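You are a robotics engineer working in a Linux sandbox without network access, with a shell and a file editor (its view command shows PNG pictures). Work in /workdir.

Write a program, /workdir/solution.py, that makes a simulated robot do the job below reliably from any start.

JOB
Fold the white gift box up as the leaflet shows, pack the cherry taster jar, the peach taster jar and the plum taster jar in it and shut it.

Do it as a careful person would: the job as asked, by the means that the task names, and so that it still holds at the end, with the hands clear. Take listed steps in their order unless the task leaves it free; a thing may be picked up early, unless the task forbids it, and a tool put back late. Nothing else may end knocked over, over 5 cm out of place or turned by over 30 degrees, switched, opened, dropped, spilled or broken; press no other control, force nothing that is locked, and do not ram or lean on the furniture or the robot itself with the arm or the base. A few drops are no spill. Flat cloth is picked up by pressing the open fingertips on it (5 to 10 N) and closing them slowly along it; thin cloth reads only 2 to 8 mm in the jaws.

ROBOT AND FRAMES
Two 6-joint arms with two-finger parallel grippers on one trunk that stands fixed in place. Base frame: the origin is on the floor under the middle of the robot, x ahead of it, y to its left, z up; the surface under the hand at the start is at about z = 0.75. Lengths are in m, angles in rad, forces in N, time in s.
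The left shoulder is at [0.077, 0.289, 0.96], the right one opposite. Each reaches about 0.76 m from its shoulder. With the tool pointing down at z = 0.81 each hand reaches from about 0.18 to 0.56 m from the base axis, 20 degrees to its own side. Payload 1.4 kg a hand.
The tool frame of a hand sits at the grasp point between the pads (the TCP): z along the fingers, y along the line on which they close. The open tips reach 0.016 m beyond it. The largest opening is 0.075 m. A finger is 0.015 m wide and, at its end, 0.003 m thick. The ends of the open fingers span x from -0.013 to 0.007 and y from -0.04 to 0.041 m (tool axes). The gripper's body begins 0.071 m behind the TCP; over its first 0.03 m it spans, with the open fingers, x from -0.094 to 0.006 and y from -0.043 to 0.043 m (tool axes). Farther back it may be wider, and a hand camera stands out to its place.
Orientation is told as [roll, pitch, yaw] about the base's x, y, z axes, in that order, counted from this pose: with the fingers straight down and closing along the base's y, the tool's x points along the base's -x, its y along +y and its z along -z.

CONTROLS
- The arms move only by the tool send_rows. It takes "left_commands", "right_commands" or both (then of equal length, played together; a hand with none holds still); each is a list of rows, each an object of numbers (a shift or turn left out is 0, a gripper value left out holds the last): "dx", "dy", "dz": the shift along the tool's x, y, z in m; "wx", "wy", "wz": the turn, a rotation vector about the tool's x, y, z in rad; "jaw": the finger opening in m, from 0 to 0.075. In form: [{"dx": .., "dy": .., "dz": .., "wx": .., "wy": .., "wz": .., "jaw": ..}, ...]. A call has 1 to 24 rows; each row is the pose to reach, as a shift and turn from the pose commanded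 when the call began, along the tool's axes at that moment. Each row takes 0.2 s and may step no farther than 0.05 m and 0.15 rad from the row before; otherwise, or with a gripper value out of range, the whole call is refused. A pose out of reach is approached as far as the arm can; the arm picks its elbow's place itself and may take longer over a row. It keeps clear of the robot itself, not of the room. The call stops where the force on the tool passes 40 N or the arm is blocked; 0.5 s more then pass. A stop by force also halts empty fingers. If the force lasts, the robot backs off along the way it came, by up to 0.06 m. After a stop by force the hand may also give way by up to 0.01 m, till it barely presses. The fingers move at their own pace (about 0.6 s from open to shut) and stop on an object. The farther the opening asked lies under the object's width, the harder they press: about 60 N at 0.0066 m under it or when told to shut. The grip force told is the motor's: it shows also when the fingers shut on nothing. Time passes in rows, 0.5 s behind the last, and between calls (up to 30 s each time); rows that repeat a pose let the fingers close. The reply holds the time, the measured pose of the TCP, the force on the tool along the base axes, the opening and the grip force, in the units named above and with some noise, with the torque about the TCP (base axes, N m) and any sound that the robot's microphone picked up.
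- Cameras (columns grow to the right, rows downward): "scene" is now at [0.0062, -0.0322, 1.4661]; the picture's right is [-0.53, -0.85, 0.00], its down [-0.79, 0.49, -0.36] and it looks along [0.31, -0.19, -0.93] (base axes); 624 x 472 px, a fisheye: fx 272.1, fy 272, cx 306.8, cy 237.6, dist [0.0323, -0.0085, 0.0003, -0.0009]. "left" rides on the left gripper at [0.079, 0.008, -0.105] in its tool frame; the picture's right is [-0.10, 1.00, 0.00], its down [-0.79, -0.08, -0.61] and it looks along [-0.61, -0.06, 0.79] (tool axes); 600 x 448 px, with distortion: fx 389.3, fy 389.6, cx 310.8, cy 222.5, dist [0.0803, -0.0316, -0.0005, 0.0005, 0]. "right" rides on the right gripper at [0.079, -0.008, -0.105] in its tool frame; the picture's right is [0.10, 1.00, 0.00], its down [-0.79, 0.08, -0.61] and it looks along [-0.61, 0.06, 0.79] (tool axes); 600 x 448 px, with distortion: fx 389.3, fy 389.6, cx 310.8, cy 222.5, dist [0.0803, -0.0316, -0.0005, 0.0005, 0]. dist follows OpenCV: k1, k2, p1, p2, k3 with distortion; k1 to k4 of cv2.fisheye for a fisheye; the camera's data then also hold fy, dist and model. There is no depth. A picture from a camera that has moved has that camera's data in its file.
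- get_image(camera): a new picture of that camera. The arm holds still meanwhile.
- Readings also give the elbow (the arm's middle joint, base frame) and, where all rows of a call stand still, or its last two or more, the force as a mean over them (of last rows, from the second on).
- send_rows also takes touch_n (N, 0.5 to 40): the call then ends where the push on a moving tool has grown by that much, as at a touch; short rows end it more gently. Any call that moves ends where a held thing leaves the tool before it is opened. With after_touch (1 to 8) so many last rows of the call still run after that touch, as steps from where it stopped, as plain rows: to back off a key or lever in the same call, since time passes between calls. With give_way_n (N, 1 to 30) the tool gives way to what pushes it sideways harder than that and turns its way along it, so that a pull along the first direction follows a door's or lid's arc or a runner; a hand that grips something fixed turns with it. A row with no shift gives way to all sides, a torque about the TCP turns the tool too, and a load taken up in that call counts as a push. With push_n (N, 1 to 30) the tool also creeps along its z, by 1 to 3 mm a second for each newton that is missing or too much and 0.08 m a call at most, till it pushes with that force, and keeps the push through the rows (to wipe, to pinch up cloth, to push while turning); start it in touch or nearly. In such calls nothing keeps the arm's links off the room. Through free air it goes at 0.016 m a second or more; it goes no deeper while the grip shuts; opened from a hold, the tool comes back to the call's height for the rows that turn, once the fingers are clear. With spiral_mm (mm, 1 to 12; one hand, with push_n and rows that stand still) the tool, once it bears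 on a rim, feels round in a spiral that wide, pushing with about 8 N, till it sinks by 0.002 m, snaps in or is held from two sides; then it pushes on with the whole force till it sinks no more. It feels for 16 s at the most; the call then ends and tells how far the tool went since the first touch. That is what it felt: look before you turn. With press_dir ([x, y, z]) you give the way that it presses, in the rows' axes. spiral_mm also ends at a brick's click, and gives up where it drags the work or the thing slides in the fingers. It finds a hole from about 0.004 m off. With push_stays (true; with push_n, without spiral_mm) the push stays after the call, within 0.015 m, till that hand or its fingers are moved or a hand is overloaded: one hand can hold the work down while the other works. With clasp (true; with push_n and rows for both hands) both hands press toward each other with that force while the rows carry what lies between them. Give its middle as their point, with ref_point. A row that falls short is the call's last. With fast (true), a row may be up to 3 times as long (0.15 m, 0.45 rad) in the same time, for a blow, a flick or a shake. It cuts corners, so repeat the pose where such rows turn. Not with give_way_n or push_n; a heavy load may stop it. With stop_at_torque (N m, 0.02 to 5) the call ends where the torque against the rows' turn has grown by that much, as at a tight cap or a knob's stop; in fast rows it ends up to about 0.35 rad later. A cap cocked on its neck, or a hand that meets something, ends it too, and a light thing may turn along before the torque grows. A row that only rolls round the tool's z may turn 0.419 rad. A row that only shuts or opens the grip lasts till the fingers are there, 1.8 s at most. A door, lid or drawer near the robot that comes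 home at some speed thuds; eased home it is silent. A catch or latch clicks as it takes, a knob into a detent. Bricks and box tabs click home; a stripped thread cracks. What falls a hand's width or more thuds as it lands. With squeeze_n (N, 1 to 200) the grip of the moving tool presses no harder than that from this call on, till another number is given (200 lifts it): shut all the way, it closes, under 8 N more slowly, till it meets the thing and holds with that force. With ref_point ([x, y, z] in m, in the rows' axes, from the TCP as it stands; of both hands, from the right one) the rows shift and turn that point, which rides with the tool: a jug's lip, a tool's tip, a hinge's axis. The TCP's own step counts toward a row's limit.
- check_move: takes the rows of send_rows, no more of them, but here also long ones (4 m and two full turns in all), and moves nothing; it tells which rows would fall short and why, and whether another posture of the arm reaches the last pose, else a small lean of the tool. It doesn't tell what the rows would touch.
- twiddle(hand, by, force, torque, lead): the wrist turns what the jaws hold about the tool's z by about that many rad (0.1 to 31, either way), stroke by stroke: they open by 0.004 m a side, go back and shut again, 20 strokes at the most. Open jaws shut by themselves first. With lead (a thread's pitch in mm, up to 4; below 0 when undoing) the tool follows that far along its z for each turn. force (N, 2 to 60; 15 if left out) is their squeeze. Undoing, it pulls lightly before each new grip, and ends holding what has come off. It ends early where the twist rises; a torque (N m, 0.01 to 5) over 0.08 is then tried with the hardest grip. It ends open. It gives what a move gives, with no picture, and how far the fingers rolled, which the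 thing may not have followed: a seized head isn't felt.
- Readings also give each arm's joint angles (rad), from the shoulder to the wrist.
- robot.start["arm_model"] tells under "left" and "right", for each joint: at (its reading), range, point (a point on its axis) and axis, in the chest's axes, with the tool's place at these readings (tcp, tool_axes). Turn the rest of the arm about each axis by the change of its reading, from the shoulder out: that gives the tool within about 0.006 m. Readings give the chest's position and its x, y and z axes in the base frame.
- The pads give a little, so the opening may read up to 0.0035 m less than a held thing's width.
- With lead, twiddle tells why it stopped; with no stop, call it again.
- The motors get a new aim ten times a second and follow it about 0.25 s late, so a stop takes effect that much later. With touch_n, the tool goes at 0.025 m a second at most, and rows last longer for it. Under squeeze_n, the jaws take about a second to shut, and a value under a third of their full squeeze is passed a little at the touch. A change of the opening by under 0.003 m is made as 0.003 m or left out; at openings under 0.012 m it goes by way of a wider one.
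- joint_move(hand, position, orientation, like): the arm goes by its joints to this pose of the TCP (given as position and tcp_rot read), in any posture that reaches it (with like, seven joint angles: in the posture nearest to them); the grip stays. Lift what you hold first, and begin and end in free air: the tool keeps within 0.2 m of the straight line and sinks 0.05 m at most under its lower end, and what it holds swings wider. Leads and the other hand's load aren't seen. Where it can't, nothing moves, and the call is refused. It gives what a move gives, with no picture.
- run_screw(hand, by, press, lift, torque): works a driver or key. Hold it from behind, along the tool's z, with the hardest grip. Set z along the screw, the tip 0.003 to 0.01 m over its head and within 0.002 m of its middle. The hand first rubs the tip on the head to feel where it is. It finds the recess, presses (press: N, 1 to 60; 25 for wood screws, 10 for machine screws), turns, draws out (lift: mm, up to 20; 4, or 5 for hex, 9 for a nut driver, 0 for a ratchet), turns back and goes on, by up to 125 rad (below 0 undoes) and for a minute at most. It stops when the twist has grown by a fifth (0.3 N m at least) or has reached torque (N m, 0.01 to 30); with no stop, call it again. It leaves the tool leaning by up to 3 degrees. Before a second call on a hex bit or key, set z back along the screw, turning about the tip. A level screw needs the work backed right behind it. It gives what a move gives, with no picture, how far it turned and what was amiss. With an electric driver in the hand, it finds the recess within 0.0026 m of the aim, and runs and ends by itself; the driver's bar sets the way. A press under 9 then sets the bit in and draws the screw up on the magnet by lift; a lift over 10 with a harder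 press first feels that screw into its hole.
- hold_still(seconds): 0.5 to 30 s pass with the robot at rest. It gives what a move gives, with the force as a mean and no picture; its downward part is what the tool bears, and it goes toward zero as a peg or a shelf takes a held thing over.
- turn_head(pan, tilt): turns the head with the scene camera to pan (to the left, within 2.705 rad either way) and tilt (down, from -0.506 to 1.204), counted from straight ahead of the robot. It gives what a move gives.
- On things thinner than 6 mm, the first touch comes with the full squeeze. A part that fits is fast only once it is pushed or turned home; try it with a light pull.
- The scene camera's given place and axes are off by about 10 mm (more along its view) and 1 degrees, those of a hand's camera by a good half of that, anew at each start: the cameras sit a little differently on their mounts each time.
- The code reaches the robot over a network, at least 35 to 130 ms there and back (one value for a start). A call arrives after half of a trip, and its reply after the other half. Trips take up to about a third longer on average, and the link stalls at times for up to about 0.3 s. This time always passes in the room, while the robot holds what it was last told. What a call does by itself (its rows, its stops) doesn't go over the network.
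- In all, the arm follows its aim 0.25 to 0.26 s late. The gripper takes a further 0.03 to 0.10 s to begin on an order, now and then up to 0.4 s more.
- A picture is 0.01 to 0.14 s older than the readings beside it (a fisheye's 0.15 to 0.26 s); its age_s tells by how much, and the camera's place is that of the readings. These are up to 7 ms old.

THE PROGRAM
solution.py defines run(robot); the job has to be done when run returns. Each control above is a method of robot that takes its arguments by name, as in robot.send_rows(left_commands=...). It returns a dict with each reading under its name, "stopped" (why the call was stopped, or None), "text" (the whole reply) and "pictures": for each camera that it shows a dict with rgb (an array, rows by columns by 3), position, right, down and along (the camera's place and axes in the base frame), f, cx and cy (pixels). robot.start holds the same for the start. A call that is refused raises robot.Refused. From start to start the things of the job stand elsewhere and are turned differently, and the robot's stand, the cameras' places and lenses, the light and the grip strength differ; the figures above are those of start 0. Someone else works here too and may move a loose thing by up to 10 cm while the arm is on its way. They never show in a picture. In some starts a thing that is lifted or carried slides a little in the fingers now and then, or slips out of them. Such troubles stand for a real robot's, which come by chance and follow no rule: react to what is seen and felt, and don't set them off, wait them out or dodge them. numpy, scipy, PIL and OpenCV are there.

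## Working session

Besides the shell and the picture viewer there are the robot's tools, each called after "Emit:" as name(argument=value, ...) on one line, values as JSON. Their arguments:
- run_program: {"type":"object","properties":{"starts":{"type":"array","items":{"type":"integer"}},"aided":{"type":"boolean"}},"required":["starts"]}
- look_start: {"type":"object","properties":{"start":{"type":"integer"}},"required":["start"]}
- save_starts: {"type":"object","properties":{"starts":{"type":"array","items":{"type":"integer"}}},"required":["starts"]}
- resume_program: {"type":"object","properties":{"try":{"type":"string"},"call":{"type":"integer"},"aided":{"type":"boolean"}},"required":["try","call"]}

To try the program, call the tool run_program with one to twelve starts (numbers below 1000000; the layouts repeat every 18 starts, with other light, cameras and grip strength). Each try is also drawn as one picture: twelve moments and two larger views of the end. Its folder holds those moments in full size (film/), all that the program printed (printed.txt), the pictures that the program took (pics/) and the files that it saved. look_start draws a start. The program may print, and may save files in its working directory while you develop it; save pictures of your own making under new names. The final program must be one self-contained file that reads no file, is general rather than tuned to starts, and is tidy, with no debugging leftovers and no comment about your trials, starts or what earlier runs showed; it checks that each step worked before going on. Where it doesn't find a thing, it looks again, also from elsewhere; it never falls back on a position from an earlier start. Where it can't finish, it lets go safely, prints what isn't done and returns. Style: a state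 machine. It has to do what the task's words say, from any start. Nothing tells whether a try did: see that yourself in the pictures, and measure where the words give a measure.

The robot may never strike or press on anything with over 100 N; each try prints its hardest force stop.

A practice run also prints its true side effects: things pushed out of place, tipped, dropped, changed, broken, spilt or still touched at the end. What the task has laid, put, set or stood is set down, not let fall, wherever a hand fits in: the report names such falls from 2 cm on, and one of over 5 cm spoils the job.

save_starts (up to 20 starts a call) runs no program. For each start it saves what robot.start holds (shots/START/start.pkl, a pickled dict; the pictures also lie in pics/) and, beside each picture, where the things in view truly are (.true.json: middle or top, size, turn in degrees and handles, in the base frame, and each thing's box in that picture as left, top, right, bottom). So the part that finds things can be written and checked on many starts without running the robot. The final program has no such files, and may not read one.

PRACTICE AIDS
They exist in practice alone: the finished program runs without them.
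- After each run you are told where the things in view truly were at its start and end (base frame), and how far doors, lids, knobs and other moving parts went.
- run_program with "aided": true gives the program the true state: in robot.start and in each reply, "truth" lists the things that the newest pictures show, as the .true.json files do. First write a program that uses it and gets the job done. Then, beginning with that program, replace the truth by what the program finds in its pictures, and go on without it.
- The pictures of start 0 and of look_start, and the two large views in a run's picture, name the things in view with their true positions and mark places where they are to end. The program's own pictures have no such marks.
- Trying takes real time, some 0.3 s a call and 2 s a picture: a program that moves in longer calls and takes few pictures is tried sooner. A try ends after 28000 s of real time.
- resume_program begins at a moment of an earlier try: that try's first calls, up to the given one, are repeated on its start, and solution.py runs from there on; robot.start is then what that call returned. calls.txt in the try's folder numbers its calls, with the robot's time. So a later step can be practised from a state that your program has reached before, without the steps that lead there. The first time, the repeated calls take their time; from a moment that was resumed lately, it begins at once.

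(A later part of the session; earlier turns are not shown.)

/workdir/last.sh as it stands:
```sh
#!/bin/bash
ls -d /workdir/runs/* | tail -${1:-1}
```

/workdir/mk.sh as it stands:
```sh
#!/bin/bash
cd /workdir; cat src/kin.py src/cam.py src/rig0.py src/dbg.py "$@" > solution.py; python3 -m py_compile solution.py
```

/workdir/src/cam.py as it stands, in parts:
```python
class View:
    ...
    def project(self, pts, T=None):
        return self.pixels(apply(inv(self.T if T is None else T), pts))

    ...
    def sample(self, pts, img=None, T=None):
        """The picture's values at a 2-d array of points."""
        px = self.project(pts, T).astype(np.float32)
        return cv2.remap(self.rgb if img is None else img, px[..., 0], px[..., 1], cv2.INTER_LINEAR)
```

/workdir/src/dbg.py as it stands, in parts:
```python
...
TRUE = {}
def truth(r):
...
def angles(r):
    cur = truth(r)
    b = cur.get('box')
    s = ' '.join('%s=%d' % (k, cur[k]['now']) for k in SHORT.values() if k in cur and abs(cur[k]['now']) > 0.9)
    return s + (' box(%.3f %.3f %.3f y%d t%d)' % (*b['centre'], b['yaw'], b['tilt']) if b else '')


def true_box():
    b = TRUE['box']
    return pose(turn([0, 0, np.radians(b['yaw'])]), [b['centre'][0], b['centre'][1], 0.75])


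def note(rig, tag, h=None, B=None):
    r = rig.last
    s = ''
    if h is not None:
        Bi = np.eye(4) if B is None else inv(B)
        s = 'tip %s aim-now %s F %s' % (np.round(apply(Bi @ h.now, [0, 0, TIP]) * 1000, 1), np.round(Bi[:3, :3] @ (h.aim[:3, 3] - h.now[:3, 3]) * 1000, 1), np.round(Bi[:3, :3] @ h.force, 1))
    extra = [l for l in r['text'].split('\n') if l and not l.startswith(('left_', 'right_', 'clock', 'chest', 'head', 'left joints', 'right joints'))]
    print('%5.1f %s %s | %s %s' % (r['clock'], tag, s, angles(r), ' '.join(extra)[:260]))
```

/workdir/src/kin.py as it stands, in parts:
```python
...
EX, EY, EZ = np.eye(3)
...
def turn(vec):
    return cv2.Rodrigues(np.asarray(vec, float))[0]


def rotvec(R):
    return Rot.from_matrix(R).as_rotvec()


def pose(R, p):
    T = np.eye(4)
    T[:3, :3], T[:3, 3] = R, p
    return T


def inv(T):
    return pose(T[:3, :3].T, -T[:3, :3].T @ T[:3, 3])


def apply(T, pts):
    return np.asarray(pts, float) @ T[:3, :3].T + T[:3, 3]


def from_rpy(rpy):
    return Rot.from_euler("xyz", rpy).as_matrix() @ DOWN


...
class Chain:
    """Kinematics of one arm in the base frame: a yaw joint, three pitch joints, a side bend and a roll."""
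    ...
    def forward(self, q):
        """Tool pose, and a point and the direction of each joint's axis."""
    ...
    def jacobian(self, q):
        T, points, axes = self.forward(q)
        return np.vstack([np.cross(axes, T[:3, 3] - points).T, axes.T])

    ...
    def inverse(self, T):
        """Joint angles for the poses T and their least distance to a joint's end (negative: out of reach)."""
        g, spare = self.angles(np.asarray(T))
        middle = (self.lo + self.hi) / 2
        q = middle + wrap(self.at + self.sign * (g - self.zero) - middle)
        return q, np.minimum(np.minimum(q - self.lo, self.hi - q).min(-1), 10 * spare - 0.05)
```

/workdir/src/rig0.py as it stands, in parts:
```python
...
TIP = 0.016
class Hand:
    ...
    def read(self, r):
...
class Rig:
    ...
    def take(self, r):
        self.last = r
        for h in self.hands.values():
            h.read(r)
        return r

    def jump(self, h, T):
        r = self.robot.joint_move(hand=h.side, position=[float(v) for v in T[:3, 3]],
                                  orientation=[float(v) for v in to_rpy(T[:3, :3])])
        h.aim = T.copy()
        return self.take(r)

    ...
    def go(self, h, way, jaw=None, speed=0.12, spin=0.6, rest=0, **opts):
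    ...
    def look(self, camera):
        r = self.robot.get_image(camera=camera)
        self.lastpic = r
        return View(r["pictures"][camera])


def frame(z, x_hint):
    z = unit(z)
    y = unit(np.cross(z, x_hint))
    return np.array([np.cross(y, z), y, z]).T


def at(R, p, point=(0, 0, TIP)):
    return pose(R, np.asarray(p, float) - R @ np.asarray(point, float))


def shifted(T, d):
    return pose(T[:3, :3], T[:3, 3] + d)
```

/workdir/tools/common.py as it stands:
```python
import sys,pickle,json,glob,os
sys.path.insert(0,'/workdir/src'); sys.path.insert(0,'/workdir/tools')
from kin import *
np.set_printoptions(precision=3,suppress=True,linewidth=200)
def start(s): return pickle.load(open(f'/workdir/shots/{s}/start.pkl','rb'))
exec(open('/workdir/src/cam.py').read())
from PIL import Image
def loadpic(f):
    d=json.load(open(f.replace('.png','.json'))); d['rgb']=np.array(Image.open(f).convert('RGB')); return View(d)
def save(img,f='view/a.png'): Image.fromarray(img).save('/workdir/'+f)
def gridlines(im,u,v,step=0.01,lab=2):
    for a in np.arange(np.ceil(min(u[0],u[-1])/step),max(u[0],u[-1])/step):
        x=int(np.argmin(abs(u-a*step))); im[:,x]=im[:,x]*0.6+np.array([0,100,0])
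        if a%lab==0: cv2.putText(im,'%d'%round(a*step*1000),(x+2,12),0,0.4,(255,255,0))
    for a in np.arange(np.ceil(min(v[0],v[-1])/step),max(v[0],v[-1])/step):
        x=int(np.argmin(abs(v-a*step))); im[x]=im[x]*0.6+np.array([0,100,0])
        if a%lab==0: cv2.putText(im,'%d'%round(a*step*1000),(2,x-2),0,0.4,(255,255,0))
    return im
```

```bash
cd /workdir; grep -m1 "out of reach" runs/009_start14/printed.txt | cut -c100-; python3 - <<'EOF'
import sys; sys.path.insert(0,'tools')
from common import *
from scipy.optimize import least_squares
s=start(14); C=Chain(s,'right'); Rb=turn([0,0,np.radians(-94)])
q=np.array([0.295,0.39,2.3,0.25,1.042,0.425])
J=C.jacobian(q)[:3]
D=[([1,-.1,-11.7],[4.7,-3.4,11.9]),([-5,-.3,-7.2],[7,-.7,7.7]),([-9.6,-.2,-7.3],[10.5,-.9,11.1]),([-13.8,-.2,-7],[13.9,-1.3,15.9]),([-17.9,-.4,-7],[14.5,-1.4,16.8]),([-22.1,-.2,-7],[16.4,-.7,19.1]),([-13.1,4.2,6.5],[4.2,-.1,-1.5]),([-33.9,4.5,9.3],[13.6,-1.8,7.1]),([-31.2,7.7,18],[7.4,-.8,-1]),([-41.6,8.9,26.4],[8.7,.9,-2])]
def res(p):
    k=np.array([p[0]]*3+[p[1]]*3); Cc=Rb.T@J@np.diag(1/k)@J.T@Rb
    return np.concatenate([np.array(d)+1000*Cc@f for d,f in D])
r=least_squares(res,[80,10]); print(r.x, r.fun.reshape(-1,3))
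EOF
```

```text
0.751 y-94 t0) right hand out of reach, approached as far as the arm can: row 3 (row 3: the arm would meet the robot's body; short by 0.006 m and 0.0 rad)
[61.162 13.083] [[ -1.612 -12.485   4.551]
 [  3.41   -1.671  -1.206]
 [  3.607  -1.797   0.819]
 [  1.846  -1.581   6.442]
 [ -1.883  -1.875   7.47 ]
 [ -4.9     4.165  10.667]
 [  1.469  -1.891  -3.861]
 [ -4.6   -10.627   1.99 ]
 [ -7.626  -5.219   2.841]
 [-14.145   5.034   8.874]]
```

```bash
cd /workdir; cat >> src/dbg.py <<'EOF'


LOG = []


def record(rig, tag=''):
    LOG.append(dict(tag=tag, clock=rig.last['clock'], truth=truth(rig.last), **{s: dict(aim=h.aim.copy(), now=h.now.copy(), q=h.q.copy(), F=h.force, M=h.torque, gap=h.gap, grip=h.grip) for s, h in rig.hands.items()}))


def dump():
    import pickle
    pickle.dump(LOG, open('log.pkl', 'wb'))
EOF
cat > exp/e3.py <<'EOF'
def run(robot):
    rig=Rig(robot); L,R=rig.left,rig.right
    rig.take(robot.turn_head(pan=0.2,tilt=1.2))
    truth(robot.start)
    B=true_box(); Rb=B[:3,:3]
    P=lambda x,y,z: apply(B,np.array([x,y,z])/1000)
    def shot(h,T,jaw=None):
        if h.chain.inverse(T)[1]<0.05: print('skip',T[:3,3]); return
        try: rig.jump(h,T)
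        except robot.Refused as e: print('ref',T[:3,3]); return
        rig.go(h,T,jaw=jaw,rest=1); v=rig.look(h.side); record(rig,'pic '+h.side)
    rig.jump(R,pose(from_rpy([0,0,0]),[0.28,-0.35,0.98]))
    rig.go(L,L.aim,jaw=0)
    for x,y,z,rpy in [(0,-60,230,(0,0,0)),(0,60,200,(0,0,0)),(-130,-70,110,(0,0.1,0)),(130,-70,110,(0,0.1,0)),(-130,60,110,(0,0,0)),(110,60,110,(0,0,0)),(0,130,100,(0,-0.05,0)),(0,-60,110,(0,0.2,0)),(-170,0,110,(0,0,-1.5)),(-60,170,110,(0,0,-1.5)),(60,0,110,(0.3,0,-1.5)),(0,0,60,(0,0,0.8))]:
        shot(L,pose(from_rpy(rpy),P(x,y,z)))
    for Rt,p in ((from_rpy([0,0,0]),P(0,0,0)),(from_rpy([-0.5,-0.3,-0.5]),P(-40,0,0))):
        T=at(Rt,p); rig.jump(L,shifted(T,[0,0,0.06]))
        for d in [(0,0,25),(0,0,15),(0,0,5),(0,0,0),(0,0,-5),(0,0,-10),(0,0,-15),(5,0,-15),(10,0,-15),(0,0,-15),(-10,0,-15),(0,0,-15),(0,10,-15),(0,-10,-15),(0,0,-15),(0,0,-5),(0,0,5),(0,0,15),(0,0,30)]:
            rig.go(L,shifted(T,np.array(d)/1000),speed=0.05,rest=3); record(rig,'press left')
            if d in ((0,0,15),(0,0,-10),(10,0,-15),(0,10,-15)): rig.look('left'); record(rig,'pic left')
        rig.take(robot.hold_still(seconds=3)); record(rig,'hold')
    rig.go(L,shifted(L.aim,[0,0,0.1]))
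    rig.jump(L,pose(from_rpy([0,0,0]),[0.25,0.45,0.98]))
    rig.go(R,R.aim,jaw=0)
    for x,y,z,rpy in [(190,0,110,(0,0,1.4)),(160,-60,150,(0,0,0.5)),(120,0,60,(0,-0.5,1.0)),(80,-80,60,(0,-0.4,0.3)),(150,-60,60,(0.5,0,0))]:
        shot(R,pose(from_rpy(rpy),P(x,y,z)))
    rig.look('scene'); record(rig,'pic scene')
    dump()
EOF
./mk.sh exp/e3.py
```

```text
(no output)
```

Emit:
run_program(starts=[1], aided=true)

```text
start 1: the program ran to its end; ended at 115 s after 107 calls; force stops 0; side effects: none; picture: runs/010_start1/film.png
truly, at the start (base frame, m): white gift box middle [0.388, 0.21, 0.751], turned -102.0 degrees; cherry taster jar middle [0.422, -0.252, 0.773], turned 51.0 degrees; white gift box inside top [0.392, 0.209, 0.753], turned -102.0 degrees; peach taster jar middle [0.359, -0.202, 0.773], turned 51.0 degrees; plum taster jar middle [0.297, -0.152, 0.773], turned 51.0 degrees; white gift box front wall middle [0.308, 0.226, 0.751], turned to 0.0 degrees (shut 90.0, open 0.0); white gift box right front ear middle [0.286, 0.116, 0.751], turned to -0.0 degrees (shut 90.0, open 0.0); white gift box right outer wall middle [0.363, 0.088, 0.751], turned to -0.0 degrees (shut 90.0, open 0.0); white gift box back wall middle [0.468, 0.193, 0.751], turned to -0.0 degrees (shut 90.0, open 0.0); white gift box right wall top middle [0.356, 0.055, 0.751], turned to -0.0 degrees (shut 90.0, open 0.0); white gift box right back ear middle [0.444, 0.083, 0.751], turned to 0.0 degrees (shut 90.0, open 0.0); white gift box left front ear middle [0.332, 0.336, 0.751], turned to -0.0 degrees (shut 90.0, open 0.0); white gift box left outer wall middle [0.413, 0.331, 0.751], turned to -0.0 degrees (shut 90.0, open 0.0); white gift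 box right inner wall middle [0.349, 0.023, 0.751], turned to -0.0 degrees (shut 90.0, open 0.0); taster jar tray middle [0.359, -0.202, 0.755], turned 51.0 degrees; white gift box left back ear middle [0.489, 0.303, 0.751], turned to 0.0 degrees (shut 90.0, open 0.0)
truly, at the end (base frame, m): white gift box middle [0.389, 0.204, 0.752], turned -102.0 degrees; cherry taster jar middle [0.422, -0.252, 0.773], turned 51.0 degrees; white gift box inside top [0.393, 0.203, 0.753], turned -102.0 degrees; peach taster jar middle [0.359, -0.202, 0.773], turned 51.0 degrees; plum taster jar middle [0.297, -0.152, 0.773], turned 51.0 degrees; white gift box right front ear middle [0.287, 0.11, 0.752], turned to 0.0 degrees (shut 90.0, open 0.0); white gift box right wall top middle [0.357, 0.049, 0.752], turned to -0.0 degrees (shut 90.0, open 0.0); white gift box right outer wall middle [0.364, 0.083, 0.752], turned to 0.0 degrees (shut 90.0, open 0.0); white gift box right inner wall middle [0.351, 0.017, 0.752], turned to -0.0 degrees (shut 90.0, open 0.0); white gift box right back ear middle [0.445, 0.078, 0.752], turned to 0.0 degrees (shut 90.0, open 0.0); white gift box front wall middle [0.309, 0.22, 0.752], turned to 0.0 degrees (shut 90.0, open 0.0); white gift box back wall middle [0.469, 0.188, 0.752], turned to -0.0 degrees (shut 90.0, open 0.0); white gift box right lid wing middle [0.527, 0.069, 0.752], turned to 0.0 degrees (shut 90.0, open 0.0); white gift box left front ear middle [0.333, 0.33, 0.752], turned to 0.0 degrees (shut 90.0, open 0.0); white gift box lid middle [0.548, 0.171, 0.752], turned to 0.0 degrees (shut 90.0, open 0.0); taster jar tray middle [0.359, -0.202, 0.755], turned 51.0 degrees
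truly, parts that move: white gift box front wall turns from 90 (shut) to 0 (open) degrees: 0 at the start, 0 to 0 on the way, 0 at the end; white gift box right front ear turns from 90 (shut) to 0 (open) degrees: -0 at the start, -0 to -0 on the way, 0 at the end; white gift box right outer wall turns from 90 (shut) to 0 (open) degrees: -0 at the start, -0 to -0 on the way, 0 at the end; white gift box back wall turns from 90 (shut) to 0 (open) degrees: -0 at the start, -0 to -0 on the way, -0 at the end; white gift box right wall top turns from 90 (shut) to 0 (open) degrees: -0 at the start, -0 to -0 on the way, -0 at the end; white gift box right back ear turns from 90 (shut) to 0 (open) degrees: 0 at the start, 0 to 0 on the way, 0 at the end; white gift box left front ear turns from 90 (shut) to 0 (open) degrees: -0 at the start, -0 to -0 on the way, 0 at the end; white gift box left outer wall turns from 90 (shut) to 0 (open) degrees: -0 at the start, -0 to -0 on the way, 0 at the end
skip [0.567 0.233 0.86 ]
```

```bash
cd /workdir; d=$(./last.sh); cat $d/printed.txt; python3 - <<EOF
import sys; sys.path.insert(0,'tools')
from common import *
LOG=pickle.load(open('$d/log.pkl','rb')); C=Chain(start(1),'left')
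for e in LOG:
    if e['tag'] in('press left','hold'):
        h=e['left']; qa=C.inverse(h['aim'])[0]; qn=C.inverse(h['now'])[0]; tau=C.jacobian(qn).T@np.r_[h['F'],h['M']]
        print('z%5.1f'%(1000*(h['now'][2,3]-0.75)),np.round(1000*(h['aim'][:3,3]-h['now'][:3,3]),0),np.round(h['F'],1),np.round((qa-qn)*1000),np.round(tau,2))
EOF
```

```text
skip [0.567 0.233 0.86 ]
z 43.3 [-0. -1. -2.] [-1.4  0.5  1.5] [ 1.  5.  2. -7. -3. -1.] [-0.07 -0.18  0.37  0.46  0.01  0.03]
z 34.3 [-1. -0. -3.] [-1.   0.3  1.8] [ 0.  9.  2. -5. -4. -2.] [-0.01 -0.36  0.13  0.35 -0.01 -0.01]
z 23.5 [-1. -0. -2.] [-1.2  0.2  1.8] [ 0.  5.  4. -6. -4. -2.] [ 0.03 -0.33  0.21  0.39 -0.01  0.  ]
z 18.7 [-1. -0. -3.] [1.1 0.  2.1] [  0.   4.   7. -10.  -3.  -2.] [-0.15 -0.85 -0.73 -0.15  0.01  0.04]
z 18.5 [-1. -0. -7.] [-1.   0.6  4.4] [  0.  15.  10. -24.  -3.  -2.] [-0.15 -1.23 -0.28  0.42  0.07  0.01]
z 18.3 [ -2.  -0. -12.] [-1.7  0.6  7.2] [  1.  27.  14. -39.  -3.  -2.] [-0.1  -2.03 -0.47  0.69 -0.04  0.01]
z 18.0 [ -1.  -0. -17.] [-1.8  0.7 10.2] [  1.  39.  15. -53.  -3.  -2.] [-0.09 -2.97 -0.9   0.82 -0.05 -0.  ]
z 18.0 [  3.  -0. -17.] [-3.6  1.3  9.6] [ -2.  40.  10. -63.  -4.  -5.] [-0.16 -2.38  0.01  1.31  0.02  0.  ]
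z 18.1 [  7.  -1. -17.] [-5.2  1.2  9.6] [ -2.  37.   9. -78.  -3.  -6.] [ 0.04 -2.05  0.68  1.79 -0.09 -0.02]
z 18.1 [ -2.   0. -17.] [3.2 0.1 9.5] [  0.  33.  26. -63.  -2.   0.] [-0.35 -3.6  -2.64 -0.27  0.05  0.01]
z 18.0 [-11.   0. -17.] [3.3 1.1 9.6] [  5.  33.  33. -40.  -3.   5.] [-0.67 -3.64 -2.7  -0.34  0.17 -0.03]
z 17.8 [ -2.  -0. -17.] [-3.8  1.3  9.6] [  1.  39.  14. -50.  -3.  -1.] [-0.13 -2.34  0.09  1.36 -0.04 -0.03]
z 17.6 [ -2.   7. -17.] [ 2.2 -2.3  9.4] [ -7.  32.  26. -55.  21.  -9.] [ 0.51 -3.42 -2.4  -0.15 -0.42  0.16]
z 18.2 [ -2.  -9. -17.] [-2.9  4.1 10.1] [ 16.  37.  18. -64. -17.  18.] [-1.05 -2.58 -0.09  1.32  0.4  -0.22]
z 18.3 [ -2.  -1. -17.] [ 1.5 -0.4 10.1] [ -5.  32.  28. -67. -17.  -3.] [ 0.   -3.45 -2.09  0.15 -0.08  0.01]
z 18.6 [-2. -1. -8.] [ 3.4 -0.8  4. ] [ -3.  12.  17. -32. -14.  -1.] [-0.02 -1.9  -1.94 -0.61  0.01  0.01]
z 19.0 [-2. -1.  2.] [ 2.9 -1.2 -1.7] [ -3. -12.  12.  -3. -14.  -1.] [ 0.13 -0.05 -0.97 -0.83  0.01  0.04]
z 28.7 [ 0. -2.  2.] [ 0.6 -0.5 -1.8] [ -2.  -9.   4.  -3. -12.   0.] [ 0.09  0.43 -0.01 -0.28  0.01  0.05]
z 43.2 [ 1. -1.  3.] [-0.4 -0.1 -1.6] [ -3. -11.   4.  -3. -12.  -1.] [ 0.07  0.57  0.4   0.    0.02 -0.  ]
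z 43.3 [ 1. -1.  3.] [-0.1 -0.  -1.1] [ -3. -12.   6.  -4. -12.  -1.] [ 0.04  0.35  0.19 -0.05  0.05 -0.02]
z 41.4 [-0. -1. -3.] [-0.6  0.   1.4] [ 0. 10. -1. -5. -4.  1.] [-0.02 -0.32  0.02  0.22 -0.08  0.08]
z 30.7 [-1. -0. -2.] [1.3 0.4 0.8] [-1.  8. -1. -1. -4.  1.] [-0.13 -0.46 -0.6  -0.24  0.02 -0.05]
z 20.4 [-1. -1. -2.] [-0.8 -0.4  0.9] [ 0.  6.  1. -3. -4.  2.] [ 0.18 -0.07  0.24  0.27 -0.12  0.08]
z 16.2 [-1. -0. -3.] [-1.4 -0.1  2.4] [-1.  9.  1. -3. -4.  1.] [ 0.12 -0.51  0.19  0.41 -0.11  0.06]
z 15.8 [-2.  0. -7.] [-2.4  0.2  4.6] [ -2.  20.   4. -17.  -3.  -1.] [ 0.04 -0.97  0.3   0.75 -0.17  0.13]
z 15.2 [ -2.  -0. -12.] [-1.8  0.5  7.4] [  0.  31.   5. -28.   1.  -2.] [-0.04 -2.   -0.38  0.7  -0.31  0.12]
z 14.8 [ -2.   0. -16.] [-2.4  1.8 10.2] [  4.  39.   9. -45.  10.  -4.] [-0.44 -2.82 -0.62  0.9  -0.33  0.11]
z 14.8 [  3.   0. -16.] [-4.2  1.7  9.6] [  7.  37.   5. -57.  14.  -5.] [-0.31 -2.3   0.18  1.31 -0.28  0.12]
z 14.8 [  7.   0. -16.] [-4.1  1.8  9.3] [  7.  36.   3. -71.  13.  -7.] [-0.35 -2.17  0.25  1.35 -0.24  0.15]
z 14.7 [ -2.   0. -16.] [2.1 2.9 8.6] [  8.  30.  20. -56.  19.  -9.] [-1.07 -3.1  -2.07 -0.07 -0.19  0.06]
z 14.7 [-11.   1. -16.] [3.1 3.2 8.5] [  7.  35.  21. -21.  23. -13.] [-1.21 -3.29 -2.54 -0.4  -0.11  0.02]
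z 14.8 [ -2.   0. -16.] [-3.1  2.   8.8] [ 10.  43.  -1. -31.  23. -10.] [-0.53 -2.18 -0.1   1.03 -0.29  0.16]
z 14.6 [ -2.   8. -16.] [-2.7 -1.2  7.3] [ -3.  32.   8. -36.  40. -19.] [ 0.5  -1.7   0.13  1.   -0.63  0.28]
z 14.6 [ -3.  -4. -16.] [1.8 5.4 8.5] [ 21.  35.  12. -44.  23.  -4.] [-1.86 -3.   -1.96 -0.02  0.06 -0.02]
z 14.7 [ -3.   5. -16.] [-2.6 -0.6  8.3] [  0.  35.   9. -34.  30. -16.] [ 0.29 -2.12 -0.17  0.93 -0.64  0.26]
z 15.2 [-3.  5. -7.] [ 0.8 -0.5  2.5] [ -0.  11.   5.  -6.  30. -13.] [ 0.1  -0.95 -0.66 -0.07 -0.28  0.07]
z 17.3 [0. 2. 1.] [ 2.1  0.2 -1.9] [ 0. -7.  2.  1. 12. -1.] [-0.2   0.15 -0.6  -0.6   0.08 -0.09]
z 26.5 [2. 2. 2.] [ 0.9  0.1 -2.2] [ 0. -8. -1. -1. 11.  2.] [-0.07  0.54 -0.01 -0.3   0.1  -0.06]
z 42.1 [1. 2. 1.] [ 0.8  0.3 -2.3] [-0. -6. -1.  0. 10.  0.] [-0.1   0.57  0.03 -0.31  0.13 -0.12]
z 42.2 [1. 2. 1.] [ 0.4 -0.1 -1.1] [ 0. -6. -1. -1. 10.  1.] [ 0.06  0.26  0.01 -0.15 -0.04 -0.06]
```

```bash
cd /workdir; python3 - <<'EOF'
import sys; sys.path.insert(0,'tools')
from common import *
d='runs/010_start1'; fs=sorted(glob.glob(d+'/pics/*_left.png'))[1:]
B=pose(turn([0,0,np.radians(-102)]),[0.388,0.21,0.753])
def rect(f,u,w):
    v=loadpic(f); U,W=np.meshgrid(u,w); return gridlines(v.sample(apply(B,np.stack([U,W,0*U],-1))),u,w,0.02,1)
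s=0.00025
a=rect(fs[3],np.arange(0.02,0.24,s),np.arange(0.07,-0.13,-s))
b=rect(fs[5],np.arange(0.0,0.2,s),np.arange(0.24,0.04,-s))
save(np.hstack([a,b]))
EOF
```

```text
(no output)
```

View /workdir/view/a.png

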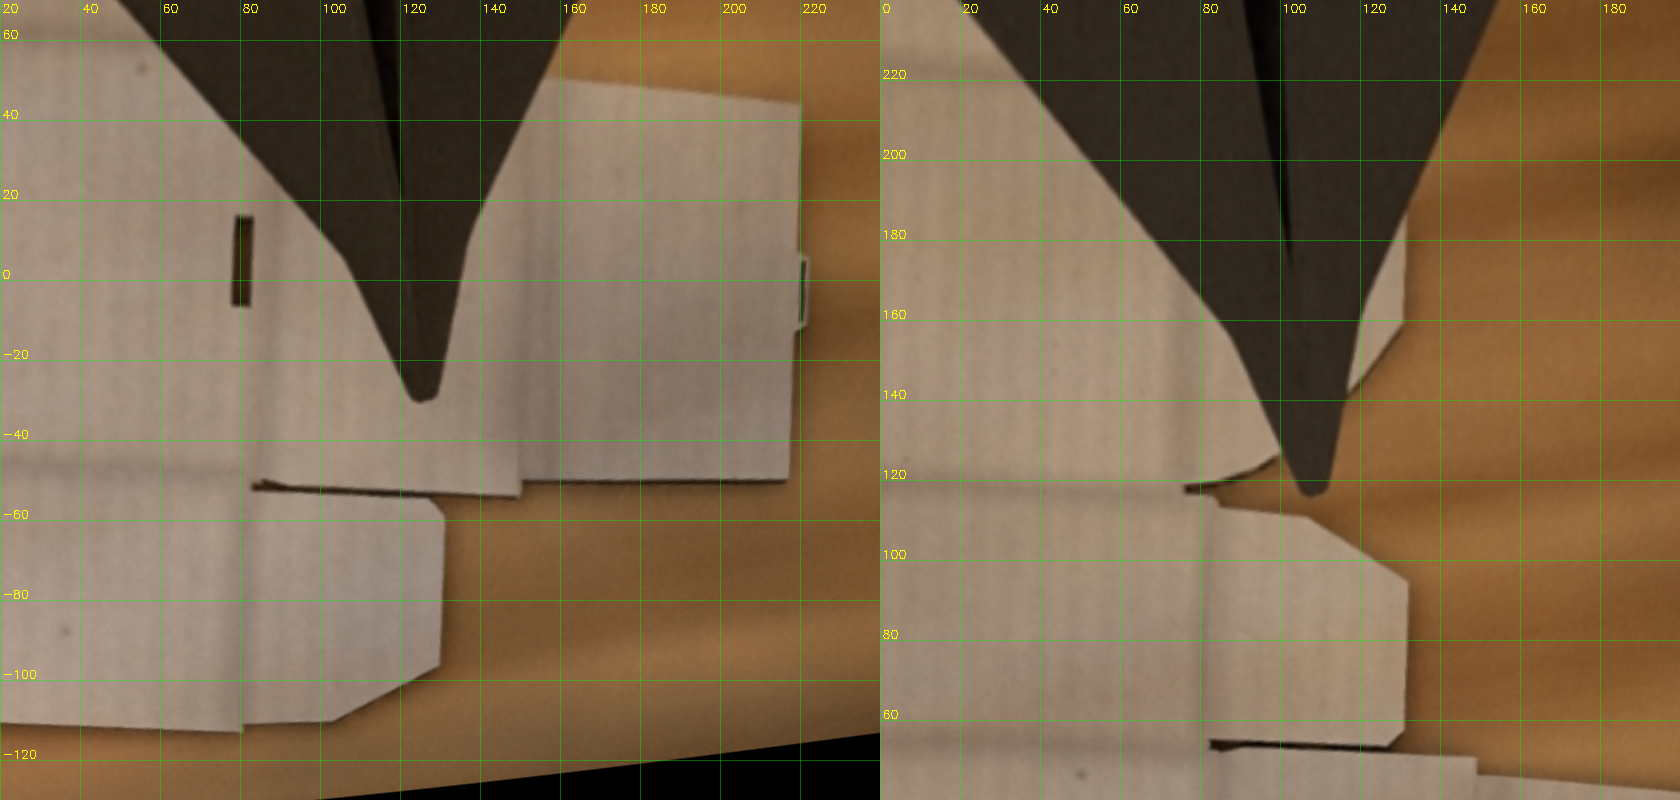

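```bash
cd /workdir; cat > tools/outline.py <<'EOF'
import sys; sys.path.insert(0,'/workdir/tools')
from common import *
from scipy.optimize import least_squares
from scipy.ndimage import map_coordinates
d='runs/010_start1'; fs=sorted(glob.glob(d+'/pics/*_left.png'))[1:12]
B=pose(turn([0,0,np.radians(-102)]),[0.388,0.21,0.753])
half=np.array([(10,-112),(88,-112.5),(88,-110.5),(110,-109),(135,-95),(135,-58.5),(131,-54.5),(100,-52),(154,-51.5),(154,-48),(219,-45),(219,-9),(219,9),(219,45),(154,48),(154,51.5),(100,52),(131,54.5),(135,58.5),(135,95),(110,109),(88,110.5),(82,114),(100,121),(112,135),(127,160),(127,188),(82,207),(81,211.4),(75,211.4),(74,246),(68,260),(55,266),(0,266)],float)
use=[0,2,3,4,7,9,10,12,13,15,18,19,20,22,23,24,25,26,29,30,31,32]
def segs(H):
    S=[]
    for i in use:
        for m in (1,-1):
            a,b=H[i]*[m,1],H[i+1]*[m,1]; n=np.array([b[1]-a[1],a[0]-b[0]])*m; L=np.linalg.norm(n); n/=L
            for t in np.linspace(0,1,max(3,int(L/4)+2))[1:-1]: S.append((i,m,t,*n))
    return np.array(S)
S=segs(half); I=S[:,0].astype(int)
def pts(H):
    p=(H[I]*(1-S[:,2:3])+H[I+1]*S[:,2:3])*np.c_[S[:,1],np.ones(len(S))]; return np.c_[p/1000,np.zeros(len(S))]
views=[loadpic(f) for f in fs]
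def camT(v,x): 
    T=inv(B)@v.T; return T@pose(turn(x[:3]),x[3:])
X=np.zeros((len(views),6)); H=half.copy()
N=np.c_[S[:,3:5],np.zeros(len(S))]
for it,rng in enumerate([25,18,10,6,4,3,3]):
    obs=[]
    for v,x in zip(views,X):
        img=cv2.GaussianBlur(v.rgb[...,2].astype(np.float32),(0,0),0.8); dark=cv2.dilate((v.rgb.max(2)<65).astype(np.uint8),np.ones((3,3))); dark=cv2.dilate(cv2.erode(dark,np.ones((9,9))),np.ones((19,19)))
        T=camT(v,x); p=v.project(pts(H),T); tang=v.project(pts(H)+0.001*np.c_[-N[:,1],N[:,0],N[:,2]],T)-p
        n=np.c_[tang[:,1],-tang[:,0]]; n/=np.linalg.norm(n,axis=1,keepdims=True); n*=np.sign(((v.project(pts(H)+0.001*N,T)-p)*n).sum(1))[:,None]
        s=np.arange(-rng,rng+.1,0.25); q=p[:,None]+n[:,None]*s[None,:,None]
        pr=map_coordinates(img,[q[...,1],q[...,0]],order=1,mode='nearest'); dk=map_coordinates(dark,[q[...,1],q[...,0]],order=0,cval=1).max(1)
        g=pr[:,:-4]-pr[:,4:]; k=g.argmax(1); ok=(g.max(1)>8)&(dk==0)&(k>0)&(k<g.shape[1]-1)
        obs.append((ok,p+n*s[k+2][:,None],n))
    free=it>=2
    def res(z):
        Xs=z[:X.size].reshape(-1,6); Hs=half+z[X.size:].reshape(-1,2)*free; P=pts(Hs); r=[]
        for v,x,(ok,t,n) in zip(views,Xs,obs):
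            r.append(((v.project(P[ok],camT(v,x))-t[ok])*n[ok]).sum(1)); r.append(x/np.r_[[0.05]*3,[0.01]*3])
        r.append(z[X.size:]/4); r.append([(Hs[0,1]+112.4)*20,(Hs[-1,1]-266.5)*20,(Hs[1,1]+112.4)*20])
        return np.concatenate(r)
    z=least_squares(res,np.r_[X.ravel(),(H-half).ravel()],loss='soft_l1',x_scale=np.r_[np.full(X.size,0.01),np.ones(H.size)],max_nfev=15); X=z.x[:X.size].reshape(-1,6); H=half+z.x[X.size:].reshape(-1,2)*free
    print(it,np.median(abs(z.fun)),[o[0].sum() for o in obs])
print(np.round(H,1).tolist())
for v,x in zip(views,X):
    Tt=camT(v,x); Tr=camT(v,0*x); tip=np.array([0.061*0+0,0,0]); 
    CAM=pose(np.array([[-.1,1,0],[-.79,-.08,-.61],[-.61,-.06,.79]]).T,[0.079,0.008,-0.105]); tp=apply(inv(CAM),[0,0,0.016])
    print('rot',np.degrees(rotvec(Tt[:3,:3]@Tr[:3,:3].T)).round(1),'cam',np.round(1000*(Tt[:3,3]-Tr[:3,3]),1),'tip',np.round(1000*(apply(Tt,tp)-apply(Tr,tp)),1))
u=np.arange(0.0,0.23,0.0003); w=np.arange(0.275,-0.12,-0.0003); U,W=np.meshgrid(u,w); acc=0;ws=0
for v,x in zip(views,X):
    dark=cv2.dilate((v.rgb.max(2)<65).astype(np.uint8),np.ones((3,3))); m=1-cv2.dilate(cv2.erode(dark,np.ones((9,9))),np.ones((19,19))).astype(np.float32); m[:3]=m[-3:]=0;m[:,:3]=m[:,-3:]=0
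    for sx in (1,-1):
        G=np.stack([U*sx,W,0*U],-1); T=camT(v,x); wt=v.sample(G,m,T)/np.linalg.norm(G-T[:3,3],axis=-1)**10*(apply(inv(T),G)[...,2]>0.08)
        acc=acc+v.sample(G,T=T)*wt[...,None]; ws=ws+wt
im=np.clip(1.3*acc/(ws[...,None]+1e-9),0,255).astype(np.uint8); save(gridlines(im,u,w,0.01,2))
EOF
python3 tools/outline.py
```

```text
0 1.0546134628123718 [np.int64(231), np.int64(154), np.int64(84), np.int64(129), np.int64(104), np.int64(82), np.int64(94), np.int64(194), np.int64(193), np.int64(110), np.int64(79)]
1 0.7323906379536174 [np.int64(234), np.int64(155), np.int64(86), np.int64(123), np.int64(118), np.int64(81), np.int64(107), np.int64(174), np.int64(198), np.int64(112), np.int64(81)]
2 0.18211625714927485 [np.int64(245), np.int64(158), np.int64(97), np.int64(123), np.int64(124), np.int64(86), np.int64(108), np.int64(184), np.int64(213), np.int64(119), np.int64(80)]
3 0.18670681459530844 [np.int64(254), np.int64(162), np.int64(97), np.int64(129), np.int64(123), np.int64(86), np.int64(112), np.int64(196), np.int64(215), np.int64(123), np.int64(80)]
4 0.21222635216800645 [np.int64(259), np.int64(162), np.int64(101), np.int64(132), np.int64(124), np.int64(88), np.int64(112), np.int64(201), np.int64(215), np.int64(124), np.int64(81)]
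5 0.2251354521842147 [np.int64(261), np.int64(163), np.int64(103), np.int64(132), np.int64(125), np.int64(89), np.int64(113), np.int64(201), np.int64(214), np.int64(125), np.int64(81)]
6 0.225858601638172 [np.int64(262), np.int64(163), np.int64(103), np.int64(132), np.int64(125), np.int64(89), np.int64(113), np.int64(202), np.int64(214), np.int64(125), np.int64(81)]
[[9.9, -112.4], [88.1, -112.4], [88.0, -110.5], [112.1, -109.0], [137.2, -94.5], [137.2, -58.5], [131.0, -54.5], [100.0, -53.1], [154.0, -53.1], [154.0, -49.2], [219.8, -46.0], [219.8, -9.0], [219.8, 9.0], [219.7, 45.5], [154.0, 48.7], [154.0, 52.7], [100.0, 52.7], [131.0, 54.5], [137.1, 58.5], [137.1, 94.3], [112.5, 108.5], [88.0, 110.2], [82.0, 114.0], [100.4, 119.7], [117.0, 133.6], [133.7, 156.2], [133.7, 186.8], [81.4, 205.6], [81.0, 211.4], [77.4, 211.5], [77.4, 249.6], [70.9, 260.9], [59.1, 266.6], [-0.0, 266.5]]
rot [ 1.1 -1.7  1.9] cam [ 3.4  2.5 -9.4] tip [ 4.2  4.5 -8.1]
rot [ 1.1 -1.8  1.9] cam [  1.8   2.2 -10. ] tip [ 2.8  4.2 -8.7]
rot [ 1.9 -1.3  2.1] cam [  1.3   2.1 -11.7] tip [ 1.6  6.1 -9.6]
rot [ 0.5 -1.5  2.2] cam [  3.2   2.  -10.1] tip [ 3.9  2.9 -9.7]
rot [ 1.6 -1.5  2.3] cam [  0.1   1.8 -10.2] tip [-0.1  4.8 -8.1]
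rot [ 0.6 -1.7  1.8] cam [ 2.9  1.6 -9.8] tip [ 3.9  2.6 -9.2]
rot [ 1.  -1.9  2.1] cam [-0.2  2.4 -9.4] tip [ 0.4  4.  -8.3]
rot [ 1.3 -1.2  2.3] cam [  2.5   1.2 -11.8] tip [  3.2   4.1 -10.6]
rot [ 1.7 -1.2  2. ] cam [  4.3  -7.7 -10.6] tip [ 6.1 -1.4 -8.5]
rot [ 0.4 -1.7  1.6] cam [  4.5  -5.4 -12.1] tip [ 6.6 -2.7 -9.6]
rot [ 1.4 -1.8  2.2] cam [-4.6  4.1 -5.4] tip [-2.6  4.7 -6.2]
```

View /workdir/view/a.png

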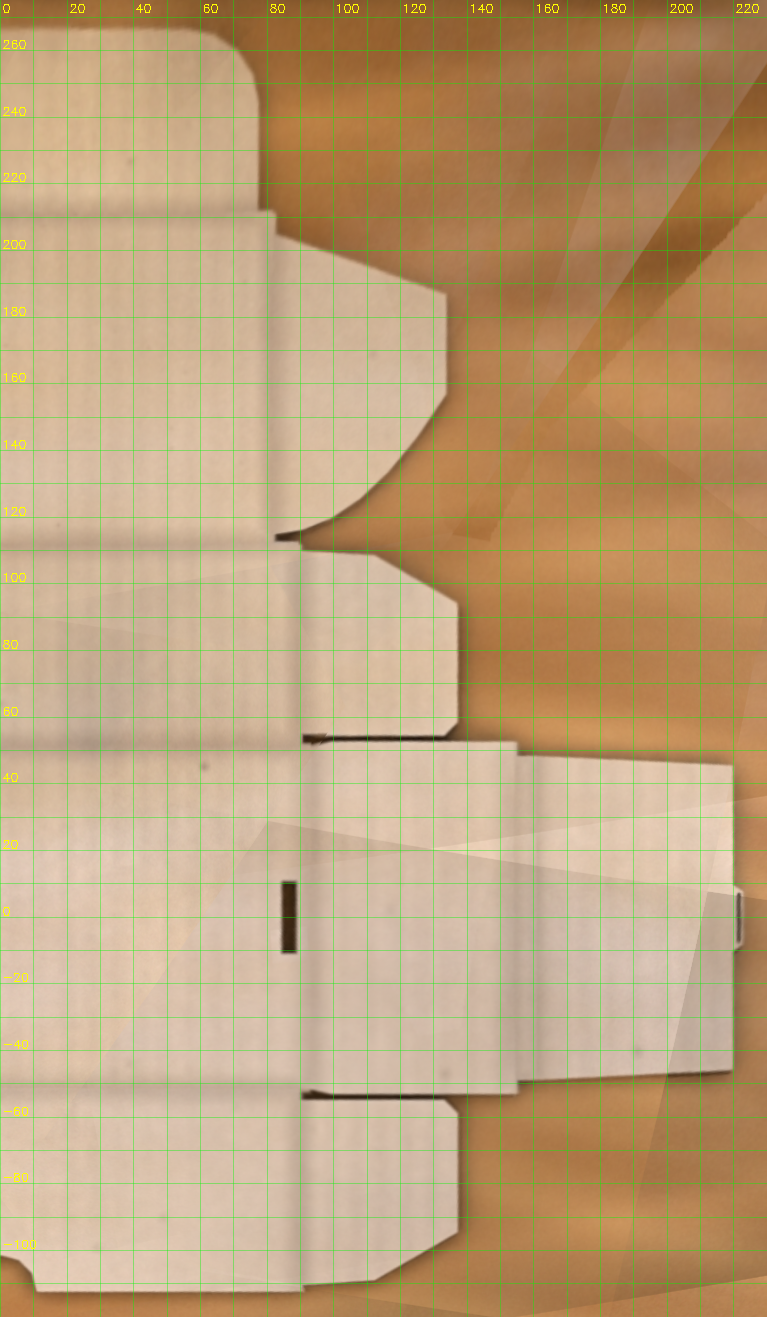

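```bash
cd /workdir; cat >> src/rig0.py <<'EOF'


STIFF = np.array([80.0, 80, 80, 10, 10, 10])


def pressed(h, T, F, point=(0, 0, TIP)):
    """The aim that makes the soft arm push with force F while the tool stands at T."""
    q = h.chain.inverse(T)[0]
    J = h.chain.jacobian(q)
    tau = J.T @ np.r_[F, np.cross(T[:3, :3] @ point, F)]
    return h.chain.forward(q + tau / STIFF)[0] @ inv(h.chain.forward(q)[0]) @ T


def push_of(h):
    """The force that the tip exerts, from how far the joints trail their aims."""
    q = h.chain.inverse(h.now)[0]
    J = h.chain.jacobian(q)
    Jp = J[:3] + np.cross(J[3:].T, h.now[:3, 2] * TIP).T
    w = 1 / np.array([0.6, 0.8, 0.6, 0.1, 0.1, 0.1])
    return np.linalg.lstsq(Jp.T * w[:, None], STIFF * (h.chain.inverse(h.aim)[0] - q) * w, rcond=None)[0]
EOF
python3 - <<'EOF'
s=open('/workdir/src/dbg.py').read()
s=s.replace("np.round(Bi[:3, :3] @ (h.aim[:3, 3] - h.now[:3, 3]) * 1000, 1), np.round(Bi[:3, :3] @ h.force, 1))","np.round(Bi[:3, :3] @ push_of(h), 1), np.round(-Bi[:3, :3] @ h.force).astype(int))").replace("aim-now %s F %s","push %s F %s")
s=s.replace("    print('%5.1f %s %s | %s %s' % (r['clock'], tag, s, angles(r), ' '.join(extra)[:260]))","""    a = angles(r)
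    box = a[a.find(' box('):]
    if box == TRUE.get('lastbox'):
        a = a[:a.find(' box(')]
    TRUE['lastbox'] = box
    record(rig, tag)
    print('%5.1f %s %s | %s %s' % (r['clock'], tag, s, a, ' '.join(extra)[:260]))""")
open('/workdir/src/dbg.py','w').write(s)
EOF
cat > exp/e4.py <<'EOF'
def run(robot):
    rig=Rig(robot); L,R=rig.left,rig.right
    rig.take(robot.turn_head(pan=0.4,tilt=1.2))
    truth(robot.start)
    B=true_box(); Rb=B[:3,:3]
    P=lambda x,y,z: apply(B,np.array([x,y,z])/1000)
    rig.jump(L,pose(from_rpy([0,0,0]),[0.28,0.40,0.95]))
    RR=Rb@frame([-0.8,0.1,-1],[1,0,0])
    T=at(RR,P(70,10,3)); print(R.chain.inverse(T))
    rig.jump(R,shifted(T,[0,0,0.08])); rig.go(R,shifted(T,[0,0,0.015]),jaw=0)
    rig.go(R,[T,pressed(R,T,[0,0,-15])],speed=0.05,rest=1); note(rig,'hold',R,B)
    for name,hinge,out,length,hint in (('ear',[-90,-78,1.5],[-1,0,0],47,[0,-1,0]),('front',[-45,-51.5,1.5],[0,-1,0],61,[-1,0,0])):
        out=np.array(out,float); hinge=np.array(hinge)
        RL=Rb@frame(-out*0.18-EZ,hint)
        def tipat(r,a,dz=0):
            a=np.radians(a); return at(RL,P(*(hinge+r*(out*np.cos(a)+EZ*np.sin(a))+EZ*dz)))
        rad=lambda a: Rb@(out*np.cos(np.radians(a))+EZ*np.sin(np.radians(a)))
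        T=tipat(length+14,0,-1.5); print(L.chain.inverse(T))
        rig.jump(L,shifted(T,[0,0,0.08])); rig.go(L,shifted(T,[0,0,0.015]),jaw=0); rig.look('scene'); rig.look('left')
        rig.go(L,[T,pressed(L,T,[0,0,-2.5])],speed=0.05,rest=1); note(rig,'down',L,B)
        T=tipat(length+2,0,-1.5)
        rig.go(L,[pressed(L,T,-2*EZ-3*rad(0)),pressed(L,T,-2*EZ-7*rad(0))],speed=0.03,rest=1); note(rig,'edge',L,B)
        rig.look('left')
        for a in (0,5,10,20,30,45):
            rig.go(L,pressed(L,tipat(length+2,a,-1.5),-5*rad(a)),speed=0.03,rest=1); note(rig,'lift %d'%a,L,B)
        rig.look('left')
        rig.go(L,tipat(length+25,35),speed=0.05,rest=1); note(rig,'off',L,B)
        rig.go(L,tipat(length+10,8),speed=0.05,rest=1); note(rig,'low',L,B)
        for top in (60,90,120,150):
            rig.go(L,[tipat(length-18,a) for a in np.linspace(15,top,8)],speed=0.05,rest=1); note(rig,'fold %d'%top,L,B)
            rig.go(L,[tipat(length-18,a) for a in np.linspace(top,30,8)]+[tipat(length+5,20)],speed=0.08,rest=1); note(rig,'off',L,B)
        rig.take(robot.hold_still(seconds=10)); note(rig,'later')
        rig.look('scene');rig.look('left')
        rig.go(L,shifted(L.aim,[0,0,0.08]))
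    dump()
EOF
./mk.sh exp/e4.py
```

```text
(no output)
```

Emit:
run_program(starts=[1], aided=true)

```text
start 1: the program ran to its end; ended at 103 s after 61 calls; force stops 0; side effects: jam box is still touched; picture: runs/011_start1/film.png
truly, at the start (base frame, m): white gift box middle [0.388, 0.21, 0.751], turned -102.0 degrees; cherry taster jar middle [0.422, -0.252, 0.773], turned 51.0 degrees; white gift box inside top [0.392, 0.209, 0.753], turned -102.0 degrees; peach taster jar middle [0.359, -0.202, 0.773], turned 51.0 degrees; plum taster jar middle [0.297, -0.152, 0.773], turned 51.0 degrees; white gift box front wall middle [0.308, 0.226, 0.751], turned to 0.0 degrees (shut 90.0, open 0.0); white gift box right front ear middle [0.286, 0.116, 0.751], turned to -0.0 degrees (shut 90.0, open 0.0); white gift box right outer wall middle [0.363, 0.088, 0.751], turned to -0.0 degrees (shut 90.0, open 0.0); white gift box back wall middle [0.468, 0.193, 0.751], turned to -0.0 degrees (shut 90.0, open 0.0); white gift box right wall top middle [0.356, 0.055, 0.751], turned to -0.0 degrees (shut 90.0, open 0.0); white gift box right back ear middle [0.444, 0.083, 0.751], turned to 0.0 degrees (shut 90.0, open 0.0); white gift box left front ear middle [0.332, 0.336, 0.751], turned to -0.0 degrees (shut 90.0, open 0.0); white gift box left outer wall middle [0.413, 0.331, 0.751], turned to -0.0 degrees (shut 90.0, open 0.0); white gift box right inner wall middle [0.349, 0.023, 0.751], turned to -0.0 degrees (shut 90.0, open 0.0); taster jar tray middle [0.359, -0.202, 0.755], turned 51.0 degrees; white gift box left back ear middle [0.489, 0.303, 0.751], turned to 0.0 degrees (shut 90.0, open 0.0)
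truly, at the end (base frame, m): white gift box middle [0.387, 0.21, 0.751], turned -101.0 degrees; white gift box inside top [0.391, 0.21, 0.753], turned -101.0 degrees; plum taster jar middle [0.297, -0.152, 0.773], turned 51.0 degrees; white gift box right outer wall middle [0.364, 0.089, 0.752], turned to 0.0 degrees (shut 90.0, open 0.0); white gift box right back ear middle [0.446, 0.085, 0.752], turned to 0.0 degrees (shut 90.0, open 0.0); white gift box right wall top middle [0.358, 0.055, 0.752], turned to -0.0 degrees (shut 90.0, open 0.0); white gift box right front ear middle [0.287, 0.115, 0.752], turned to -0.0 degrees (shut 90.0, open 0.0); white gift box right inner wall middle [0.352, 0.023, 0.752], turned to -0.0 degrees (shut 90.0, open 0.0); white gift box back wall middle [0.468, 0.195, 0.751], turned to 0.0 degrees (shut 90.0, open 0.0); white gift box front wall middle [0.307, 0.226, 0.752], turned to 0.0 degrees (shut 90.0, open 0.0); white gift box left front ear middle [0.329, 0.336, 0.752], turned to -0.0 degrees (shut 90.0, open 0.0); white gift box right lid wing middle [0.528, 0.078, 0.752], turned to 0.0 degrees (shut 90.0, open 0.0); white gift box lid middle [0.547, 0.18, 0.752], turned to -0.0 degrees (shut 90.0, open 0.0); white gift box left outer wall middle [0.411, 0.332, 0.752], turned to -0.0 degrees (shut 90.0, open 0.0); white gift box left back ear middle [0.488, 0.306, 0.752], turned to 0.0 degrees (shut 90.0, open 0.0); white gift box left lid wing middle [0.567, 0.282, 0.752], turned to -0.0 degrees (shut 90.0, open 0.0)
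truly, parts that move: white gift box front wall turns from 90 (shut) to 0 (open) degrees: 0 at the start, 0 to 0 on the way, 0 at the end; white gift box right front ear turns from 90 (shut) to 0 (open) degrees: -0 at the start, -0 to -0 on the way, -0 at the end; white gift box right outer wall turns from 90 (shut) to 0 (open) degrees: -0 at the start, -0 to -0 on the way, 0 at the end; white gift box back wall turns from 90 (shut) to 0 (open) degrees: -0 at the start, -0 to -0 on the way, 0 at the end; white gift box right wall top turns from 90 (shut) to 0 (open) degrees: -0 at the start, -0 to -0 on the way, -0 at the end; white gift box right back ear turns from 90 (shut) to 0 (open) degrees: 0 at the start, 0 to 0 on the way, 0 at the end; white gift box left front ear turns from 90 (shut) to 0 (open) degrees: -0 at the start, -0 to 5.7 on the way, -0 at the end; white gift box left outer wall turns from 90 (shut) to 0 (open) degrees: -0 at the start, -0 to -0 on the way, -0 at the end
-1  1] | lfe=5 
 19.4 lift 20 tip [-115.5  -85.6   15.2] push [0.9 0.1 0.1] F [ 1 -2  1] |  
 20.6 lift 30 tip [-112.6  -85.9   21.2] push [0.3 0.1 0.8] F [ 1 -1  1] |  
 22.0 lift 45 tip [-107.9  -84.6   29.2] push [-0.1  0.1  1. ] F [1 2 2] |  
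 23.9 off tip [-148.2  -78.1   42.8] push [-0.1  0.  -0.1] F [-1  1  1] |  
 25.5 low tip [-147.   -77.1   11.6] push [ 0.  -0.2 -1.4] F [0 0 0] |  
 27.5 fold 60 tip [-106.5  -77.8   25.7] push [ 0.3  0.  -0.2] F [ 1 -2  0] |  
 28.9 off tip [-139.1  -77.2   21. ] push [ 0.  -0.1 -1.1] F [-1  1 -1] |  
 31.1 fold 90 tip [-91.  -79.1  30.6] push [ 0.2  0.2 -0.4] F [ 1 -1  3] |  
 32.7 off tip [-138.1  -77.6   19.7] push [-0.1 -0.1  0.3] F [-1  1  1] |  
 35.1 fold 120 tip [-78.1 -79.   25.8] push [ 0.4  0.2 -0.4] F [ 1 -1  0] |  
 36.9 off tip [-137.6  -77.2   19.3] push [-0.2 -0.2  0.7] F [ 0  1 -1] |  
 39.8 fold 150 tip [-66.6 -77.7  18.2] push [ 0.5 -0.  -1.4] F [1 0 0] |  
 41.8 off tip [-137.7  -77.2   20.8] push [-0.1 -0.2 -0.3] F [-1  2 -1] |  
 52.4 later  |  
(array([ 0.314,  0.099,  2.776,  0.09 ,  1.589, -1.468]), np.float64(0.27845595608092566))
 58.1 down tip [ -44.6 -130.    -0.9] push [-0.3  0.3 -2.4] F [-1  0 -2] |  
 61.8 edge tip [-37.7 -54.2  21.8] push [-0.3  0.6 -0.9] F [0 2 0] |  
 63.3 lift 0 tip [-39.2 -63.4  18. ] push [-0.3  0.  -0.7] F [ 1 -4 -1] |  
 64.3 lift 5 tip [-40.3 -68.5  20. ] push [ 0.5 -1.1  2.6] F [-1  0  1] |  
 65.3 lift 10 tip [-40.2 -70.4  24.2] push [ 0.7 -1.3  3. ] F [-1  0  1] |  
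 66.5 lift 20 tip [-40.2 -72.6  32.9] push [ 0.6 -1.1  2.6] F [-1  1  1] |  
 67.7 lift 30 tip [-40.5 -73.8  41. ] push [ 0.4 -0.6  1.4] F [0 3 0] |  
 69.0 lift 45 tip [-40.2 -74.3  48.8] push [ 0.2 -0.2  0.7] F [0 2 1] |  
 70.9 off tip [ -44.8 -121.7   51.4] push [-0.4  0.2 -0.5] F [ 0 -1  1] |  
 72.5 low tip [ -44.2 -121.8   11.8] push [-0.4  0.2 -0.9] F [ 0 -2 -1] |  
 74.7 fold 60 tip [-44.9 -74.3  38.2] push [0.1 0.  0.2] F [-1  1  0] |  
 76.1 off tip [ -46.9 -114.    24.2] push [0.1 0.  0.4] F [ 0 -4  1] |  
 78.5 fold 90 tip [-43.8 -51.7  44.5] push [-0.1 -0.  -0.1] F [0 2 0] |  
 80.3 off tip [ -43.9 -113.    23. ] push [-0.  -0.1  0.5] F [ 0 -1  1] |  
 83.3 fold 120 tip [-43.5 -33.6  39.9] push [-0.6  0.9 -2. ] F [ 0  4 -2] |  
 85.3 off tip [ -44.6 -113.    23.9] push [-0.2  0.1 -0.3] F [ 1 -1  0] |  
 88.7 fold 150 tip [-40.7 -26.3  38.3] push [ -4.7   6.1 -15.7] F [  5  15 -20] |  
 91.1 off tip [ -44.5 -114.2   23.7] push [-0.3  0.3 -0.4] F [ 1 -2  0] |  
101.7 later  |
```

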